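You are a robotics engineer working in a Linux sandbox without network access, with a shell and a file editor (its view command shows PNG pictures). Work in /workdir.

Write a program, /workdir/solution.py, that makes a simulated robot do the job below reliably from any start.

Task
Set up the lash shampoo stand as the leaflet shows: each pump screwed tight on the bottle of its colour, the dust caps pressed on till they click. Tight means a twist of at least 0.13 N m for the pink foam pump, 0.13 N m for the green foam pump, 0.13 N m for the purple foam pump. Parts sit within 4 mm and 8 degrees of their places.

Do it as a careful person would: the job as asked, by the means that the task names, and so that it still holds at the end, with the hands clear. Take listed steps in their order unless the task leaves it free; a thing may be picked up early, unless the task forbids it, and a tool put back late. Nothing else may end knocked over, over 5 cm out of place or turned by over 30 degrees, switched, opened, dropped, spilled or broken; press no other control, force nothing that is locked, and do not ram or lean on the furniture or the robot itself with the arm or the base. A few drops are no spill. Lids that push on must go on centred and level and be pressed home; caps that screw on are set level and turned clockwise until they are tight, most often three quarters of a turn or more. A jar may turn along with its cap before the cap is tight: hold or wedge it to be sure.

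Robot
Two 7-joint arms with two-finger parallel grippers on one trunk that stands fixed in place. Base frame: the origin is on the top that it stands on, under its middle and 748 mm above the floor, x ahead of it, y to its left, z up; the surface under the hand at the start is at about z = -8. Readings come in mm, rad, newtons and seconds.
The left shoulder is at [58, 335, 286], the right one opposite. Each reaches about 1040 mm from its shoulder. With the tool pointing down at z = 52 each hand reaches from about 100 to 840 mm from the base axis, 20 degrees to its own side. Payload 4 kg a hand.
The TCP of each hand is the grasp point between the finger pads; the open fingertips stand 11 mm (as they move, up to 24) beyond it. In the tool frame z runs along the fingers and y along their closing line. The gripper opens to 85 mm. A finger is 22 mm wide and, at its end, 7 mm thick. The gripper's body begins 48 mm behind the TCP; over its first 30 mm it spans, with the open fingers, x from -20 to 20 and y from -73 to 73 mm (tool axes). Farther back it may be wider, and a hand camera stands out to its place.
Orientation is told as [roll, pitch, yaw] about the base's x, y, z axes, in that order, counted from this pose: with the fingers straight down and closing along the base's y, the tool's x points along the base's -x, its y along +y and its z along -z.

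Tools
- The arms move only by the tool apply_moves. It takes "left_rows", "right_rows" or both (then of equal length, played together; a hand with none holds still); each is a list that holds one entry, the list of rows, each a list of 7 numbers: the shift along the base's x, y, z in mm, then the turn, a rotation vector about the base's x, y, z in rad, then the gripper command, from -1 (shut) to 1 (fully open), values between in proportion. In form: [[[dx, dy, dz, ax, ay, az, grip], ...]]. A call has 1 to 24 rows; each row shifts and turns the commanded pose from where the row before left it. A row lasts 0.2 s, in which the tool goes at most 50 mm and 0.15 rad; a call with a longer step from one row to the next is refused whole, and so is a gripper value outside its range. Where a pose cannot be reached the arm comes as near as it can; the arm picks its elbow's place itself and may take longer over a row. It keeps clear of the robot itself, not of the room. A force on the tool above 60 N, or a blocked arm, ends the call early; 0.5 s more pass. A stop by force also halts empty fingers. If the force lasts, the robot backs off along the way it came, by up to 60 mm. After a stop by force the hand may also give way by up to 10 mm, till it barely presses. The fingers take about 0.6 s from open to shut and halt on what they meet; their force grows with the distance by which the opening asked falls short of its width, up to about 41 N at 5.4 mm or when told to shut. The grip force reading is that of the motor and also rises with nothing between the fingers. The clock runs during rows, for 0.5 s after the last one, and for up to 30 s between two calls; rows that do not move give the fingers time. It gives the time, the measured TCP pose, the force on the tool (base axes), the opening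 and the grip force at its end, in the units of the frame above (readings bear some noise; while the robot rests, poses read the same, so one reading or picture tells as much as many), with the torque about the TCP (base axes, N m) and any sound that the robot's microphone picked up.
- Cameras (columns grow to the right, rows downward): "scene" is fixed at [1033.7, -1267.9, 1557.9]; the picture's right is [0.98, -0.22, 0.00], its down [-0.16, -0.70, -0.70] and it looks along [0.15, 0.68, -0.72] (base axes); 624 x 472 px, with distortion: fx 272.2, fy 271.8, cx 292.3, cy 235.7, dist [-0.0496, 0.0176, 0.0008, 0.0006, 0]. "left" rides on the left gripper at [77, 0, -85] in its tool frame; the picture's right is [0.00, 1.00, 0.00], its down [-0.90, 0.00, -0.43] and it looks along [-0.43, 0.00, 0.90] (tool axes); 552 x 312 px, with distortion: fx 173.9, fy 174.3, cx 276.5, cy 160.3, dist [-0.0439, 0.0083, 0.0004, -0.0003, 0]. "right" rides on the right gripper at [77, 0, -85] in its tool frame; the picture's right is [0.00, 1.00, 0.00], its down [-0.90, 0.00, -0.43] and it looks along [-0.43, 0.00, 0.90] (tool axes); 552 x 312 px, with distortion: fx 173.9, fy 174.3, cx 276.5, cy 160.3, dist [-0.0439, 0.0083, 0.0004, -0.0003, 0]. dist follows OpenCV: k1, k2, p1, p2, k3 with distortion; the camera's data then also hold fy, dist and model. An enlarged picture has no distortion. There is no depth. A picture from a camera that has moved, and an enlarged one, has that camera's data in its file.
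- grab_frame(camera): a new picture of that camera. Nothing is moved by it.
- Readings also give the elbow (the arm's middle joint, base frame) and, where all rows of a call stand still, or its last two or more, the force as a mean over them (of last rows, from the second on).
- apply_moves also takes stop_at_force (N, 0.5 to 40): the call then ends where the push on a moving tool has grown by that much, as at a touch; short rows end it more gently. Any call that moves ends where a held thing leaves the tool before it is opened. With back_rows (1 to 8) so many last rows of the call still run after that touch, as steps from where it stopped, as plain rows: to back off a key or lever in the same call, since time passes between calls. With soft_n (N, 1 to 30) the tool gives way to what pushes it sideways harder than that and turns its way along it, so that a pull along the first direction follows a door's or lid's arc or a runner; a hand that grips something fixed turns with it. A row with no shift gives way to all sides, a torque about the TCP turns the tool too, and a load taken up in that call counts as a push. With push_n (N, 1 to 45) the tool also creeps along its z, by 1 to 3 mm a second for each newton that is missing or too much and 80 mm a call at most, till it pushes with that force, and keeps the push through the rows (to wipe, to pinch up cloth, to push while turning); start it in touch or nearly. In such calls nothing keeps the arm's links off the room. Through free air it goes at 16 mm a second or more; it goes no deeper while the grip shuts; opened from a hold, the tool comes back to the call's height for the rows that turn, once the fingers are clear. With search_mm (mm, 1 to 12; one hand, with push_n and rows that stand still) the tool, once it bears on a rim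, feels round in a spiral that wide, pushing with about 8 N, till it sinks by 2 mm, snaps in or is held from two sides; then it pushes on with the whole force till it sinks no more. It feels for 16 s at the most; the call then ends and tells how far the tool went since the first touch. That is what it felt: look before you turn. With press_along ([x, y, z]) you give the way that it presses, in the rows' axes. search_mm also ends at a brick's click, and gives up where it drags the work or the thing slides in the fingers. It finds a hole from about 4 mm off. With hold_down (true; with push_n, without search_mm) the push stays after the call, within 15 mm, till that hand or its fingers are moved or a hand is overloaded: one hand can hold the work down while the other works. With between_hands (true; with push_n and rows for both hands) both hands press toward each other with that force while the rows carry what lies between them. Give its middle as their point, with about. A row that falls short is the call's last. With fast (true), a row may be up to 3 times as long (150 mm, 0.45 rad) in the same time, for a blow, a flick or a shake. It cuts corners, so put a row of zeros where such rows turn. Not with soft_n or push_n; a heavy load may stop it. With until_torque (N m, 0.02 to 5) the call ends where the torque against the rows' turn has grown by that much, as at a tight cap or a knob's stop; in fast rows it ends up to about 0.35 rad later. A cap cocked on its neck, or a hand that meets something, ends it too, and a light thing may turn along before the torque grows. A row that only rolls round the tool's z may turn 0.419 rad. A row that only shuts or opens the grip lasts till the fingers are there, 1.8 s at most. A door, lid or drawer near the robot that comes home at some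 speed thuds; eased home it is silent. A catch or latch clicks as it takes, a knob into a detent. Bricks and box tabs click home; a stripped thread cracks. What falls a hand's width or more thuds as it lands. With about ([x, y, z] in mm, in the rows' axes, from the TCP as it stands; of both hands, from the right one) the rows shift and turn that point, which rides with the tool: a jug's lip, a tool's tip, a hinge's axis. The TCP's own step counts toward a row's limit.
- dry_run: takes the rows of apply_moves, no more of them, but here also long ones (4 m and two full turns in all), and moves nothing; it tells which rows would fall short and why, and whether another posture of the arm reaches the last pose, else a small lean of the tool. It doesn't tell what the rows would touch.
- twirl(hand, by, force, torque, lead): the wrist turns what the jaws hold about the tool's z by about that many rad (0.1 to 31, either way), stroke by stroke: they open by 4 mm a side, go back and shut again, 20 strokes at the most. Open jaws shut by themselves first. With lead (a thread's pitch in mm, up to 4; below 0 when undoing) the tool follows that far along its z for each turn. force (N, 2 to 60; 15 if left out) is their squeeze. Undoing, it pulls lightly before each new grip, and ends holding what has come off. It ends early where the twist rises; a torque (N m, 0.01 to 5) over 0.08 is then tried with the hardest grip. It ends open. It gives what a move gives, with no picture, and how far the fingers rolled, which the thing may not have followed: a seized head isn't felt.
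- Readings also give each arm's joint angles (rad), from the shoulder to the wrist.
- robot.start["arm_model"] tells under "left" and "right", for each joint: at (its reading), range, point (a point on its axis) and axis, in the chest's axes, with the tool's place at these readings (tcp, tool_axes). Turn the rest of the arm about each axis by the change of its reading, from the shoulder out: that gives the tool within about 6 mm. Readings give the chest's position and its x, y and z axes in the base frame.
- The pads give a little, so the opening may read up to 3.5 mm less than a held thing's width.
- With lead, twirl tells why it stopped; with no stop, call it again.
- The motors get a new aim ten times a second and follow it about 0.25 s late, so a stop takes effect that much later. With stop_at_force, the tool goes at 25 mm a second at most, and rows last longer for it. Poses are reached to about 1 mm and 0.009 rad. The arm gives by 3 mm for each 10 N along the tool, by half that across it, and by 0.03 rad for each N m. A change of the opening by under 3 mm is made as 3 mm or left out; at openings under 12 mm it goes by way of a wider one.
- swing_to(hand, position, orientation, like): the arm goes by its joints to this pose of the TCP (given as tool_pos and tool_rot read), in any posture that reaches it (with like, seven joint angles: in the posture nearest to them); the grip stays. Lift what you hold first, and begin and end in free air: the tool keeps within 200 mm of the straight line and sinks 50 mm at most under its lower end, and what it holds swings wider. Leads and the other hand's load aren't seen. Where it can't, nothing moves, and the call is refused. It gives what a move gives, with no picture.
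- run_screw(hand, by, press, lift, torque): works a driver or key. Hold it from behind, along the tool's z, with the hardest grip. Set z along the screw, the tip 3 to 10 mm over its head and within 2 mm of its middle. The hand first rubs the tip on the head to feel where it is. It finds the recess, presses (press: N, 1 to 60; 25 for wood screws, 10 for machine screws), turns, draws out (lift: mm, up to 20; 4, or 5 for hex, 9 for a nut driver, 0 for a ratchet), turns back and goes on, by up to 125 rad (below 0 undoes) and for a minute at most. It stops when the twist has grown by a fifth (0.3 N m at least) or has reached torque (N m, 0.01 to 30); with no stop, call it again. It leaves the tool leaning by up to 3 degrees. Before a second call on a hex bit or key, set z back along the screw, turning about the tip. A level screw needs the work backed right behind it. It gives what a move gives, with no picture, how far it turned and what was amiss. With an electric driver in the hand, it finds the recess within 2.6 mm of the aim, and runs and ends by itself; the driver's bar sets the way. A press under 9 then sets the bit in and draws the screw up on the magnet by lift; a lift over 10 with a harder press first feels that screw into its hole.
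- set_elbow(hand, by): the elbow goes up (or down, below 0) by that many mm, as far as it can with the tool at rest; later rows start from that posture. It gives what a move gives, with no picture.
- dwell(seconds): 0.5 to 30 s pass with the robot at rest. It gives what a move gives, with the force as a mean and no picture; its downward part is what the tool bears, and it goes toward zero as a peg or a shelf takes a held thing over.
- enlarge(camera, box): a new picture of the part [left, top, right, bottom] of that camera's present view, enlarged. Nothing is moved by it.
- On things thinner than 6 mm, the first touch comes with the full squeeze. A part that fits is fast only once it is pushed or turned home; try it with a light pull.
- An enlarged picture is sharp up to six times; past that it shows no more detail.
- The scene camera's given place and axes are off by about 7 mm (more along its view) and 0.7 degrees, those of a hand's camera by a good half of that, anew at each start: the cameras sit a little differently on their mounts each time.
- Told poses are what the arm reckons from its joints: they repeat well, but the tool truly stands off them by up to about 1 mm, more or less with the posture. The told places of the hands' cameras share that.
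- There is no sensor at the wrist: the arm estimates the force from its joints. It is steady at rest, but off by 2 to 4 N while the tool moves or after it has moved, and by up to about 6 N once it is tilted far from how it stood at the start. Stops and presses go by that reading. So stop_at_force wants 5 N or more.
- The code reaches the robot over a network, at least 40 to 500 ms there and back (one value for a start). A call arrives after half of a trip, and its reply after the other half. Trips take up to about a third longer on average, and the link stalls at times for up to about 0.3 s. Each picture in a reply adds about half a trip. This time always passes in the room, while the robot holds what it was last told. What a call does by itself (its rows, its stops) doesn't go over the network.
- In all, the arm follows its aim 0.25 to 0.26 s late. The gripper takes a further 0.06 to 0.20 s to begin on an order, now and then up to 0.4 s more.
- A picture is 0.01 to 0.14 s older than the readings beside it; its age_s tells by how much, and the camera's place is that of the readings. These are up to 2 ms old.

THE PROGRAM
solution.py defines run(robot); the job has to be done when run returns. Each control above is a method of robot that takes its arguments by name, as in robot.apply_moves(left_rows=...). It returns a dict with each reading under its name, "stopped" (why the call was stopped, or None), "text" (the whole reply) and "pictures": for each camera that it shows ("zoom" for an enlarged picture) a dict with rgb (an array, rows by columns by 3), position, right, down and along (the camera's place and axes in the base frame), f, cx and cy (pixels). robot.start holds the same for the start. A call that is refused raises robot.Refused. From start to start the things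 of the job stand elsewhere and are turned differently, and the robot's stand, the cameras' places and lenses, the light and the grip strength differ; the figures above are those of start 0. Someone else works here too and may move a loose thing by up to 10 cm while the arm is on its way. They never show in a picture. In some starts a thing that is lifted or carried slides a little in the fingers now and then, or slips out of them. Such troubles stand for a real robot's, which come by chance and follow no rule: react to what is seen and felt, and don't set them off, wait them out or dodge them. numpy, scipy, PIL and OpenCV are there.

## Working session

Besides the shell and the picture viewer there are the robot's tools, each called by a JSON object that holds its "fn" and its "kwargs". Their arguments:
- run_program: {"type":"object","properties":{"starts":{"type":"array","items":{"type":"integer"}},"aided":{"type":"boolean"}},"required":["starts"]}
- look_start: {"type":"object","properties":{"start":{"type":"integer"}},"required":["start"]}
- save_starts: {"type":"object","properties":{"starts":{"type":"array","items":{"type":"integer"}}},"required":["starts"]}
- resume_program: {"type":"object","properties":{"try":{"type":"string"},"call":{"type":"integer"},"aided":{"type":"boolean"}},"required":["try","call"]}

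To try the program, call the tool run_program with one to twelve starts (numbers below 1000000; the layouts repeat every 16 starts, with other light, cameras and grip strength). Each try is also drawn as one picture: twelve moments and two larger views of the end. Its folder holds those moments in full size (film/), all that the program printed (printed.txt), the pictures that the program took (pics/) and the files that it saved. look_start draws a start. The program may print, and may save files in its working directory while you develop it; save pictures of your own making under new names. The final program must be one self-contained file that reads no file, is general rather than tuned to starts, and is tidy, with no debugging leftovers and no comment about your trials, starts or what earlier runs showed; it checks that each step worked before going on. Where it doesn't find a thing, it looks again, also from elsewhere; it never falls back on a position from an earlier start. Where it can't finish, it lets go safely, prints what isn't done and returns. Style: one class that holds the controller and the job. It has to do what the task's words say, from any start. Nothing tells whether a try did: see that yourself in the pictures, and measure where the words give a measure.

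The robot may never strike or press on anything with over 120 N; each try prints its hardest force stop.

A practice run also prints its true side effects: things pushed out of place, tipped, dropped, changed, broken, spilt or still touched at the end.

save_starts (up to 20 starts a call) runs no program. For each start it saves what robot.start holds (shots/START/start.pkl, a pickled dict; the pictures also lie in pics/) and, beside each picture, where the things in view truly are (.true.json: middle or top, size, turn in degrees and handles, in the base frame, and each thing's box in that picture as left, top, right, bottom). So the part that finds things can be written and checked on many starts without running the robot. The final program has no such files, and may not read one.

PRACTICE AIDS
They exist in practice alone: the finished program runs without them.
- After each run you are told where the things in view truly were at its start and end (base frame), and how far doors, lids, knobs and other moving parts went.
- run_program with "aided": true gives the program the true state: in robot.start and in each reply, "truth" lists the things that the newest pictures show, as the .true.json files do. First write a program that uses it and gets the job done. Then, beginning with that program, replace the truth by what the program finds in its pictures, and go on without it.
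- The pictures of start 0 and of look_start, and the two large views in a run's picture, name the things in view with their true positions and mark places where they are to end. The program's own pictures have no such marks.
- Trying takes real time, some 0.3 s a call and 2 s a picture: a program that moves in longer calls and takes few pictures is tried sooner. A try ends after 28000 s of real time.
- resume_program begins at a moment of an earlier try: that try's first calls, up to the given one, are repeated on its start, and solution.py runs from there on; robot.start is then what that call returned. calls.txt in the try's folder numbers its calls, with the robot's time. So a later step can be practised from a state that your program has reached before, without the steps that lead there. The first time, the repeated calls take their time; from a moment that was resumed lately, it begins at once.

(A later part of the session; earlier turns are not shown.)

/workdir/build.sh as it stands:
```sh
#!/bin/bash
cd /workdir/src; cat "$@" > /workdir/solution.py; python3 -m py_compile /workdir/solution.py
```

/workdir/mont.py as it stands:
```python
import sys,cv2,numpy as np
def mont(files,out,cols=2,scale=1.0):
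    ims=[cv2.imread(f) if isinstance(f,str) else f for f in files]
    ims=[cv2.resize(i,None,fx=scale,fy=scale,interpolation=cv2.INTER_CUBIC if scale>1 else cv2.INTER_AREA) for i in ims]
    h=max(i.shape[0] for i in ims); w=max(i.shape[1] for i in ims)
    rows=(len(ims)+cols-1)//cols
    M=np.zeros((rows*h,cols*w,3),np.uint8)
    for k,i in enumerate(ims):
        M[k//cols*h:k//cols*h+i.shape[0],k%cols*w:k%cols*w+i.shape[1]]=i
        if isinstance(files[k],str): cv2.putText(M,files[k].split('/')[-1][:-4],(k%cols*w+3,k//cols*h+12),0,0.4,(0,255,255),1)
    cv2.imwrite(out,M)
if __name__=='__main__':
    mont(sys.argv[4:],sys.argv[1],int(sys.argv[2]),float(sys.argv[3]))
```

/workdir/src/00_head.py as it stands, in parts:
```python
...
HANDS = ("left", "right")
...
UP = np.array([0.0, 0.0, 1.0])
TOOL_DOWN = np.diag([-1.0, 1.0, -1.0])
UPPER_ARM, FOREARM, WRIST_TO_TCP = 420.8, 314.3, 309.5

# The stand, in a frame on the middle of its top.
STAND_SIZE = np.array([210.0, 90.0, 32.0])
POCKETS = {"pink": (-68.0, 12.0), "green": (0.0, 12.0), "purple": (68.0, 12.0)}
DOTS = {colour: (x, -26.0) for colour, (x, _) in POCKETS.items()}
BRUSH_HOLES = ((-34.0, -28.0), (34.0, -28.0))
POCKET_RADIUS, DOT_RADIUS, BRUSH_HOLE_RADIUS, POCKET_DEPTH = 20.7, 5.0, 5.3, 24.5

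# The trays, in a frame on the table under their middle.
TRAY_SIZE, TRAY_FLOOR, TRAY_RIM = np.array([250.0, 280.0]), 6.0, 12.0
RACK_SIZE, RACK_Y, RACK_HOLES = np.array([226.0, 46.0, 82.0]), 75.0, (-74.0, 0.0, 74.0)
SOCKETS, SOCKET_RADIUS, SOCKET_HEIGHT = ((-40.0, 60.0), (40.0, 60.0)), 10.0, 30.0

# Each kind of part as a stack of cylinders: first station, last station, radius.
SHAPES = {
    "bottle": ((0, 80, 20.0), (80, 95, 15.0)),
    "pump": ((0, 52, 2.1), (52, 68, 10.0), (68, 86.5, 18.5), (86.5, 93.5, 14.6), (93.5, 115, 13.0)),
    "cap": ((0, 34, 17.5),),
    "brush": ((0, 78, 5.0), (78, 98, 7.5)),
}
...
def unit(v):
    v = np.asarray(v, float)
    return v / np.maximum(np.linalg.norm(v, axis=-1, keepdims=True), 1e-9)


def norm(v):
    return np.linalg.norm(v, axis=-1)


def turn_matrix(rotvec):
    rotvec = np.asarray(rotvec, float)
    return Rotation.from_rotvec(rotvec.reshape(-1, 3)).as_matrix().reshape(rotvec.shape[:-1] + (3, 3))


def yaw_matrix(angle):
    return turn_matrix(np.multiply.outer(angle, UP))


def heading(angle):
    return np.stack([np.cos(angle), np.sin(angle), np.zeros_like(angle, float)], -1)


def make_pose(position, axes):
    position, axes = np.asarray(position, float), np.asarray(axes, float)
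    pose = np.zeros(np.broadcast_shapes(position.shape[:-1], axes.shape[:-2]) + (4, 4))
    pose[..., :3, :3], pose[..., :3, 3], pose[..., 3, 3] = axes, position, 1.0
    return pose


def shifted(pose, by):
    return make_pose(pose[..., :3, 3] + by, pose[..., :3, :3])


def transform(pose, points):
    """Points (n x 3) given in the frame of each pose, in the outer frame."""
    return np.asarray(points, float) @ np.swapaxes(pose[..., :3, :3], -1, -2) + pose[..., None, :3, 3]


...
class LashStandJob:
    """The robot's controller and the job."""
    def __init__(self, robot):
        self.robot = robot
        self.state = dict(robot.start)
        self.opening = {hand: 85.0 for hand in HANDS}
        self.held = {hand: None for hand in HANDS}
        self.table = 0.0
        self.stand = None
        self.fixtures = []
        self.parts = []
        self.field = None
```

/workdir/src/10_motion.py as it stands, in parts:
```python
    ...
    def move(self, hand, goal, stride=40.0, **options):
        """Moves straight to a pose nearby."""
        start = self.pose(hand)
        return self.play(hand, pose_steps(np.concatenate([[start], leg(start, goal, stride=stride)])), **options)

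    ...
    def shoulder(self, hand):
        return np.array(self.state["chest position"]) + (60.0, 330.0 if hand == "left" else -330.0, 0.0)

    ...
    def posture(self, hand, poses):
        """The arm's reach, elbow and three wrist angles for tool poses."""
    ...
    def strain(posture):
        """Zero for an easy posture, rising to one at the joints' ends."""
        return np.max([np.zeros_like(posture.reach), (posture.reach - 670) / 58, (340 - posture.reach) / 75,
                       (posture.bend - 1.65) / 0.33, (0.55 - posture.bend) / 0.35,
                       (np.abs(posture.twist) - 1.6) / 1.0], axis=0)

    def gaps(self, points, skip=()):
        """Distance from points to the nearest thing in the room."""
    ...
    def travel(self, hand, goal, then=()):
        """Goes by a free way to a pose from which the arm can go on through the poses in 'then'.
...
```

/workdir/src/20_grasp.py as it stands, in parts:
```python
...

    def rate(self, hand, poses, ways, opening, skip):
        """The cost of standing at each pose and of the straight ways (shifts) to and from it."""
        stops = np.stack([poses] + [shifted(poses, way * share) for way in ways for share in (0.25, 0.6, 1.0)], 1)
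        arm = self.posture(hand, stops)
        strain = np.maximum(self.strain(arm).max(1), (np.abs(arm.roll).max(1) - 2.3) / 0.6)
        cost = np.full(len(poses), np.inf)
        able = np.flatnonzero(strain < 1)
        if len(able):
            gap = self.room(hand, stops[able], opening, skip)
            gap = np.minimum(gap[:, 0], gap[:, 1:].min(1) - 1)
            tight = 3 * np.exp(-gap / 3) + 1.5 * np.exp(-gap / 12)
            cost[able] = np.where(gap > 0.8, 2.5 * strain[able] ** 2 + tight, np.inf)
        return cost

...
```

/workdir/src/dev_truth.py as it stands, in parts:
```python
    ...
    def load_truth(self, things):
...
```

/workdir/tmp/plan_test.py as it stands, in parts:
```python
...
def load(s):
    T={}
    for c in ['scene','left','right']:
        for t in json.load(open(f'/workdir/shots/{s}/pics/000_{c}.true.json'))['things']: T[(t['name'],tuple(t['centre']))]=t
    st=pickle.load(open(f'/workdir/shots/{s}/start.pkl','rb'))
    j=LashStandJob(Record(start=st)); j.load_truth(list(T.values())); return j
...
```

```bash
cd /workdir && cat > src/30_camera.py <<'EOF'
    # ------------------------------------------------------------------ cameras

    def camera_pose(self, view):
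        return view.told @ self.camera_error[view.hand]

    def project(self, view, points):
        """Pixels (column, row) of points in a picture; far outside it for points behind the camera."""
        pose = self.camera_pose(view)
        local = (points - pose[:3, 3]) @ pose[:3, :3]
        return local[..., :2] * view.f / np.maximum(local[..., 2:], 1e-3) + view.centre

    def rays(self, view, pixels):
        local = np.concatenate([(pixels - view.centre) / view.f, np.ones(pixels.shape[:-1] + (1,))], -1)
        return unit(local @ self.camera_pose(view)[:3, :3].T)

    def picture(self, hand, box):
        """An undistorted picture of a part of the hand camera's view."""
        shot = self.call("enlarge", camera=hand, box=[int(round(v)) for v in box])["pictures"]["zoom"]
        told = make_pose(shot["position"], np.column_stack([shot["right"], shot["down"], shot["along"]]))
        return Record(hand=hand, rgb=np.asarray(shot["rgb"]), f=shot["f"], centre=np.array([shot["cx"], shot["cy"]]),
                      told=told, tool=self.pose(hand), opening=self.state[hand + "_opening"])

    def look(self, hand, target, radius):
        """A picture that is enlarged on a ball around a point."""
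        lens = self.robot.start["pictures"][hand] if hand in self.robot.start["pictures"] else self.lens
        size = np.array(lens["rgb"].shape[1::-1], float)
        local = transform(np.linalg.inv(self.pose(hand) @ CAMERA_MOUNT), [target])[0]
        middle = local[:2] / max(local[2], 20) * lens["f"] + (lens["cx"], lens["cy"])
        half = size / 2 * np.clip(2 * radius * lens["f"] / max(local[2], 20) / size[1], 1 / 6, 1)
        middle = np.clip(middle, half, size - half)
        return self.picture(hand, [*(middle - half), *(middle + half)])

    def vantages(self, hand, target, distance, sights=None):
        """Tool poses from which the camera sees a point clear of the fingers, and their costs."""
        yaws = yaw_matrix(np.radians(np.arange(0, 360, 20.0)))
        leans = np.concatenate([np.zeros((1, 3))] + [lean * heading(np.radians(np.arange(0, 360, 45.0)))
                                                     for lean in (0.3, 0.6)])
        axes = (turn_matrix(leans)[:, None] @ yaws @ TOOL_DOWN).reshape(-1, 3, 3)
        poses = make_pose(target - axes @ (CAMERA_MOUNT[:3, 3] + distance * SIGHT_LINE), axes)
        cost = self.rate(hand, poses, [], 85.0, [], least=12.0)
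        able = np.isfinite(cost)
        poses, cost = poses[able], cost[able]
        eyes = (poses @ CAMERA_MOUNT)[:, :3, 3]
        sights = np.array([target + 25 * UP]) if sights is None else sights
        share = np.linspace(0.02, 0.9, 40)[:, None]
        lines = sights[None, :, None] * (1 - share) + eyes[:, None, None] * share
        return poses, cost + 8 * (self.gaps(lines, self.parts).min(-1) < 1).mean(-1)

    def look_around(self, hand, target, distance, radius, count, by_turning=False, sights=None):
        """Pictures of a place from several sides; 'by_turning' also turns the camera widely between them."""
        poses, cost = self.vantages(hand, target, distance, sights)
        directions = poses[:, :3, :3] @ SIGHT_LINE
        self.opening[hand] = self.opening[hand] if self.held[hand] else 85.0
        views = []
        for _ in range(count + 5):
            turn = Rotation.from_matrix(poses[:, :3, :3] @ self.pose(hand)[:3, :3].T).magnitude() if len(poses) else 0
            total = cost + 0.5 * turn + 3 * (1 + directions[:, 2])
            if len(views) == count or not np.isfinite(total).any():
                break
            best = np.argmin(total)
            alike = np.arccos(np.clip(directions @ directions[best], -1, 1))
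            apart = Rotation.from_matrix(poses[:, :3, :3] @ poses[best, :3, :3].T).magnitude()
            if self.travel(hand, poses[best]):
                views.append(self.look(hand, target, radius))
                cost = cost + 6 * np.exp(-(alike / 0.4) ** 2) + (10 * np.exp(-(apart / 1.3) ** 2) if by_turning else 0)
            cost[apart < 0.5] = np.inf
        return views

    def survey(self, hand):
        """Wide and enlarged pictures from well above the hand's side of the table."""
        side = 1 if hand == "left" else -1
        self.opening[hand] = 85.0
        self.move(hand, shifted(self.pose(hand), UP * (SAFE_HEIGHT - self.pose(hand)[2, 3])))
        wide, close = [], []
        for x, y, lean, yaw in SURVEY_STOPS[hand]:
            axes = yaw_matrix(yaw) @ turn_matrix([0, -lean, 0]) @ TOOL_DOWN
            if self.travel(hand, make_pose([x, y, SAFE_HEIGHT], axes)):
                wide.append(self.picture(hand, [0, 0, 552, 312]))
                close += [self.picture(hand, [left, 15, left + 290, 180]) for left in (6, 256)]
        return wide, close

    def park(self, hand):
        side = 1 if hand == "left" else -1
        spot = make_pose([330, side * 520, SAFE_HEIGHT + 20], yaw_matrix(side * 1.6) @ TOOL_DOWN)
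        return norm(self.pose(hand)[:3, 3] - spot[:3, 3]) < 10 or self.travel(hand, spot)

EOF
python3 - <<'EOF'
s=open('/workdir/src/00_head.py').read()
s=s.replace('''UPPER_ARM, FOREARM, WRIST_TO_TCP = 420.8, 314.3, 309.5
''','''UPPER_ARM, FOREARM, WRIST_TO_TCP = 420.8, 314.3, 309.5

# A hand camera in its tool frame (right, down, along, place), and a line of sight that clears the fingers.
CAMERA_MOUNT = np.array([[0, -0.9027, -0.4303, 77], [1, 0, 0, 0], [0, -0.4303, 0.9027, -85], [0, 0, 0, 1.0]])
SIGHT_LINE = np.array([-0.2, 0.0, 0.98])
# The survey goes on at a height above all that stands on the table; its stops are x, y, outward lean, yaw.
SAFE_HEIGHT = 340.0
SURVEY_STOPS = {
    "left": ((330, 300, 0, 0), (440, 480, 0, 0), (480, 340, 0, 0), (600, 480, 0.2, 0), (740, 400, 0.35, 0),
             (620, 290, 0.2, 0), (720, 180, 0.35, 0), (520, 160, 0, 0)),
    "right": ((480, -60, 0, 0), (660, -110, 0.3, 0), (560, -240, 0.1, 0), (420, -190, 0, 0), (430, -360, 0, 0),
              (290, -270, 0, 0)),
}
''')
s=s.replace("        self.field = None\n","        self.field = None\n        self.camera_error = {hand: np.eye(4) for hand in HANDS}\n")
open('/workdir/src/00_head.py','w').write(s)
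s=open('/workdir/src/20_grasp.py').read()
s=s.replace("def rate(self, hand, poses, ways, opening, skip):","def rate(self, hand, poses, ways, opening, skip, least=0.8):")
s=s.replace("gap = np.minimum(gap[:, 0], gap[:, 1:].min(1) - 1)","gap = np.minimum(gap[:, 0], gap[:, 1:].min(1, initial=np.inf) - 1)")
s=s.replace("np.where(gap > 0.8,","np.where(gap > least,")
open('/workdir/src/20_grasp.py','w').write(s)
EOF
cat > src/x2.py <<'EOF'

def run(robot):
    import pickle
    j=LashStandJob(robot); T={}
    call=j.call
    def call2(c,**a):
        r=call(c,**a)
        for t in r.get('truth') or []:
            if 'size' in t:
                k=[k for k in T if k[0]==t['name'] and norm(np.array(k[1])-t['centre'])<25]
                T[k[0] if k else (t['name'],tuple(t['centre']))]=t
        return r
    j.call=call2
    for t in robot.start['truth']:
        if 'size' in t: T[(t['name'],tuple(t['centre']))]=t
    j.table=SAFE_HEIGHT-60
    D=dict(wide=[],close=[],stand=[],parts=[])
    j.move('right',shifted(j.pose('right'),UP*(SAFE_HEIGHT-j.pose('right')[2,3]))); print(j.park('right'))
    for h in HANDS:
        w,c=j.survey(h); D['wide']+=w; D['close']+=c; print(h,len(w),j.park(h),j.state['t'])
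    j.load_truth(list(T.values()))
    for t in T.values():
        if 'tub' in t['name']: j.fixtures.append((make_pose([*t['centre'][:2],70],yaw_matrix(np.radians(t['yaw']))),np.array([160,130,75.])))
    for h in HANDS:
        v=j.look_around(h,j.stand[:3,3],230,95,5,True); D['stand']+=v; print(h,'stand',len(v),j.state['t'])
        for p in j.parts:
            c=p.foot+p.axis*SHAPES[p.kind][-1][1]/2
            if (h=='left')==(p.kind in('pump','cap')):
                v=j.look_around(h,c,200,70,2,sights=np.array([c+UP*20])); D['parts'].append((p.kind,p.colour,c,v))
                if len(v)<2: print(p.kind,len(v))
        j.park(h)
    for v in D['wide']+D['close']+D['stand']+[v for p in D['parts'] for v in p[3]]: v.rgb=cv2.imencode('.png',v.rgb)[1]
    D['truth']=list(T.values()); D['start']={k:v for k,v in robot.start.items() if k not in('pictures','truth')}
    pickle.dump(D,open('data.pkl','wb'))
EOF
./build.sh 00_head.py 10_motion.py 20_grasp.py 30_camera.py dev_truth.py src_none 2>/dev/null; ./build.sh 00_head.py 10_motion.py 20_grasp.py 30_camera.py dev_truth.py x2.py
cat > tmp/t5.py <<'EOF'
import sys,json,pickle,time
src=''.join(open('/workdir/src/'+f).read() for f in['00_head.py','10_motion.py','20_grasp.py','30_camera.py','dev_truth.py']); exec(src)
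np.set_printoptions(precision=2,suppress=True,linewidth=200)
st=pickle.load(open('/workdir/shots/0/start.pkl','rb')); j=LashStandJob(Record(start=st)); print(st['pictures'].keys())
c=st['pictures']['left']; print(np.linalg.inv(j.pose('left'))@make_pose(c['position'],np.column_stack([c['right'],c['down'],c['along']])))
for h in HANDS:
    for x,y,lean,yaw in SURVEY_STOPS[h]:
        P=make_pose([x,y,SAFE_HEIGHT],yaw_matrix(yaw)@turn_matrix([0,-lean,0])@TOOL_DOWN); a=j.posture(h,P); print(h,x,y,P[:3,2],np.array([a.reach,a.twist,a.bend,a.roll,j.strain(a)]))
    side=1 if h=='left' else -1
    a=j.posture(h,make_pose([330, side * 520, SAFE_HEIGHT + 20], yaw_matrix(side * 1.6) @ TOOL_DOWN)); print(np.array([a.reach,a.twist,a.bend,a.roll,j.strain(a)]))
EOF
python3 tmp/t5.py
```

```text
dict_keys(['scene', 'right', 'left'])
[[ -0.    -0.9   -0.43  77.3 ]
 [  1.    -0.     0.     0.37]
 [ -0.    -0.43   0.9  -84.5 ]
 [  0.     0.     0.     1.  ]]
left 330 300 [ 0.  0. -1.] [454.08   0.2    1.42   2.73   0.  ]
left 440 480 [ 0.  0. -1.] [547.08   0.25   1.46  -3.02   0.  ]
left 480 340 [ 0.  0. -1.] [555.83   0.25   1.47   2.91   0.  ]
left 600 480 [ 0.2   0.   -0.98] [616.01   0.25   1.34  -3.04   0.  ]
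left 740 400 [ 0.34  0.   -0.94] [673.37   0.3    1.3    3.11   0.06]
left 620 290 [ 0.2   0.   -0.98] [614.94   0.33   1.35   2.84   0.  ]
left 720 180 [ 0.34  0.   -0.94] [669.71   0.43   1.32   2.71   0.  ]
left 520 160 [ 0.  0. -1.] [610.73   0.27   1.54   2.57   0.  ]
[506.26   0.22   1.48   1.88   0.  ]
right 480 -60 [ 0.  0. -1.] [617.81  -0.27   1.55  -2.36   0.  ]
right 660 -110 [ 0.3   0.   -0.96] [655.43  -0.45   1.36  -2.55   0.  ]
right 560 -240 [ 0.1  0.  -1. ] [599.57  -0.31   1.43  -2.73   0.  ]
right 420 -190 [ 0.  0. -1.] [530.65  -0.24   1.44  -2.5    0.  ]
right 430 -360 [ 0.  0. -1.] [519.84  -0.24   1.44  -2.95   0.  ]
right 290 -270 [ 0.  0. -1.] [434.58  -0.18   1.44  -2.58   0.  ]
[506.33  -0.22   1.48  -1.88   0.  ]
```

```bash
cd /workdir && python3 - <<'EOF'
s=open('/workdir/src/00_head.py').read()
a=s.index('# The survey goes'); b=s.index('# The stand, in a frame')
s=s[:a]+'''# The survey goes on at a height above all that stands on the table; its stops are x, y and an outward lean.
SAFE_HEIGHT = 340.0
SURVEY_STOPS = {
    "left": ((330, 300, 0), (440, 480, 0), (480, 340, 0), (600, 480, 0.2), (740, 400, 0.35), (620, 290, 0.2),
             (720, 180, 0.35), (520, 160, 0)),
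    "right": ((290, -270, 0), (430, -360, 0), (420, -190, 0), (560, -240, 0.1), (660, -110, 0.3), (480, -60, 0)),
}

'''+s[b:]
open('/workdir/src/00_head.py','w').write(s)
s=open('/workdir/src/30_camera.py').read()
s=s.replace('''        for x, y, lean, yaw in SURVEY_STOPS[hand]:
            axes =''','''        for x, y, lean in SURVEY_STOPS[hand]:
            outward = np.array([x, y, 0]) - self.shoulder(hand)
            yaw = side * max(0.0, side * np.arctan2(outward[1], outward[0]) + 0.15)
            axes =''')
s=s.replace('''        lens = self.robot.start["pictures"][hand] if hand in self.robot.start["pictures"] else self.lens
''','''        lens = self.robot.start["pictures"][hand]
''')
open('/workdir/src/30_camera.py','w').write(s)
EOF
./build.sh 00_head.py 10_motion.py 20_grasp.py 30_camera.py dev_truth.py x2.py
```

```text
(no output)
```

{"fn": "run_program", "kwargs": {"starts": [0], "aided": true}}

```text
start 0: the program ran to its end; ended at 208 s after 190 calls; force stops 0; side effects: none; picture: runs/026_start0/film.png
truly, at the start (base frame, mm): foamer stand middle [460.0, -53.0, 8.0], turned -64.0 degrees; pink foamer bottle middle [366.0, -166.0, 45.0], turned 146.0 degrees; green foamer bottle middle [418.0, -305.0, 45.0], turned 46.0 degrees; purple foamer bottle middle [239.0, -175.0, 45.0], turned -148.0 degrees; cleansing brush middle [252.0, -246.0, 47.0], turned 49.0 degrees; cleansing brush middle [305.0, -185.0, 47.0], turned 49.0 degrees; pink foam pump middle [783.0, 386.0, 10.0], turned -159.0 degrees; clear dust cap middle [645.0, 1.0, 9.0], turned 4.0 degrees; green foam pump middle [546.0, 381.0, 10.0], turned -48.0 degrees; clear dust cap middle [742.0, 120.0, 15.0], turned 68.0 degrees; purple foam pump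 middle [641.0, 204.0, 16.0], turned -23.0 degrees; clear dust cap middle [781.0, 159.0, 15.0], turned 126.0 degrees; pump tray middle [673.0, 182.0, 33.0], turned 48.0 degrees; bottle tray middle [324.0, -255.0, 7.0], turned 49.0 degrees; lash shampoo stand leaflet middle [253.0, 150.0, 124.0], turned 43.0 degrees; pink staff t-shirt middle [344.0, 597.0, 40.0], its own corners (two of the hem, then the upper outer ends) [[420.0, 541.0, 0.0], [324.0, 590.0, -2.0], [490.0, 640.0, 8.0], [356.0, 507.0, -2.0]], the middle of its top edge [283.0, 695.0, 1.0], 12% lying open
truly, at the end (base frame, mm): foamer stand middle [460.0, -53.0, 8.0], turned -64.0 degrees; pink foamer bottle middle [366.0, -166.0, 45.0], turned 146.0 degrees; green foamer bottle middle [418.0, -305.0, 45.0], turned 46.0 degrees; purple foamer bottle middle [239.0, -175.0, 45.0], turned -148.0 degrees; cleansing brush middle [252.0, -246.0, 47.0], turned 49.0 degrees; cleansing brush middle [305.0, -185.0, 47.0], turned 49.0 degrees; pink foam pump middle [783.0, 386.0, 10.0], turned -159.0 degrees; clear dust cap middle [645.0, 1.0, 9.0], turned 4.0 degrees; green foam pump middle [546.0, 381.0, 10.0], turned -48.0 degrees; clear dust cap middle [742.0, 120.0, 15.0], turned 68.0 degrees; purple foam pump middle [641.0, 204.0, 16.0], turned -23.0 degrees; clear dust cap middle [781.0, 159.0, 15.0], turned 126.0 degrees; pink staff t-shirt middle [344.0, 597.0, 40.0], its own corners (two of the hem, then the upper outer ends) [[420.0, 541.0, 0.0], [324.0, 590.0, -2.0], [490.0, 640.0, 8.0], [356.0, 507.0, -2.0]], the middle of its top edge [283.0, 695.0, 1.0], 12% lying open; linen tub middle [353.0, 620.0, 34.0], turned 48.0 degrees
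truly, parts that move: blonde brow powder case lid turns from 0 (shut) to 105 (open) degrees: -0 at the start, -0 to -0 on the way, -0 at the end; rose blush compact lid turns from 0 (shut) to 105 (open) degrees: -0 at the start, -0 to -0 on the way, -0 at the end; nude eye palette lid turns from 0 (shut) to 105 (open) degrees: 105 at the start, 105 to 105 on the way, 105 at the end
True
left 8 True 29.0
right 6 True 49.9
left stand 5 86.3
right stand 5 160.8
```

```bash
cd /workdir; ls runs/026_start0; cat > tmp/data.py <<'EOF'
import sys,json,pickle,time,glob,os
sys.path.insert(0,'/workdir')
FILES=[f for f in sorted(os.listdir('/workdir/src')) if f[0].isdigit()]
exec(''.join(open('/workdir/src/'+f).read() for f in FILES+['dev_truth.py']))
from mont import mont
np.set_printoptions(precision=2,suppress=True,linewidth=200)
def load(path):
    D=pickle.load(open(path if path.endswith('.pkl') else f'/workdir/runs/{path}/data.pkl','rb'))
    for v in D['wide']+D['close']+D['stand']+[v for p in D['parts'] for v in p[3]]: v.rgb=cv2.imdecode(v.rgb,1)
    return D
bgr=lambda v:np.ascontiguousarray(v.rgb[...,::-1])
EOF
cat > tmp/show.py <<'EOF'
exec(open('/workdir/tmp/data.py').read())
D=load(sys.argv[1]); k=sys.argv[2]
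V=[v for p in D['parts'] for v in p[3] if len(sys.argv)<5 or p[0] in sys.argv[4:]] if k=='parts' else D[k]
mont([bgr(v) for v in V],'/workdir/tmp/m.png',3 if float(sys.argv[3])>0.6 else 4,float(sys.argv[3]))
EOF
python3 tmp/show.py 026_start0 wide 0.8
```

```text
calls.txt
data.pkl
film
film.png
pics
printed.txt
solution.py
```

View /workdir/tmp/m.png

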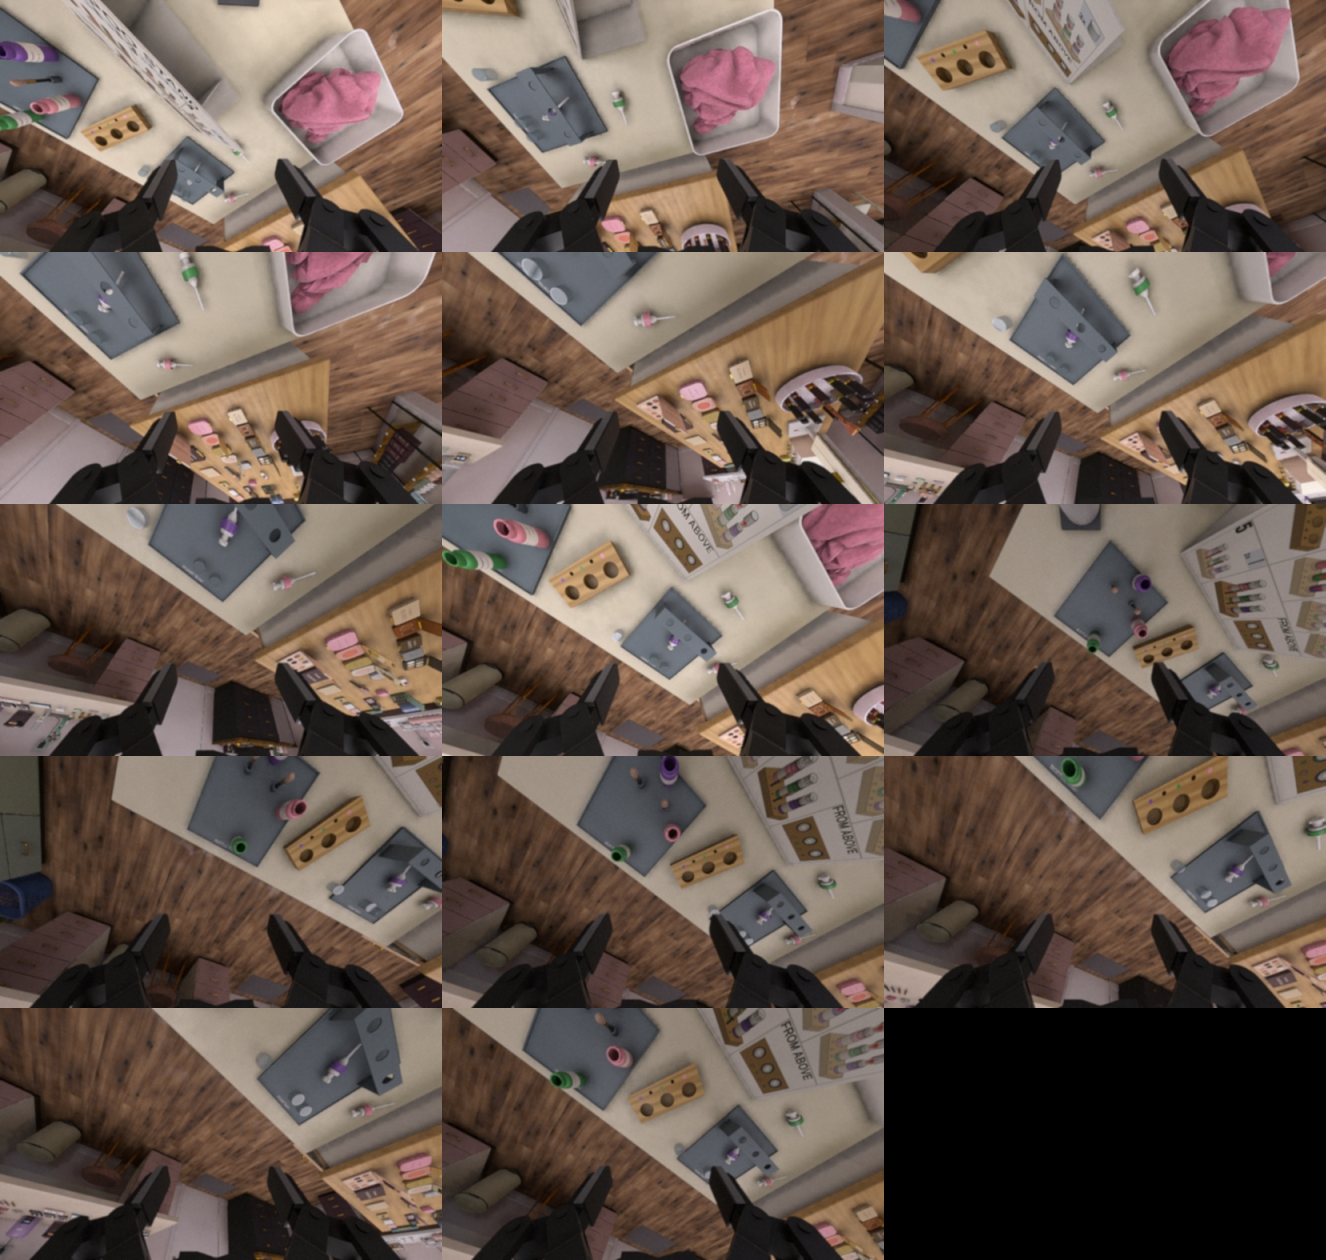

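```bash
cd /workdir && python3 tmp/show.py 026_start0 parts 0.6; cp tmp/m.png tmp/m2.png; python3 tmp/show.py 026_start0 stand 0.6
```

```text
(no output)
```

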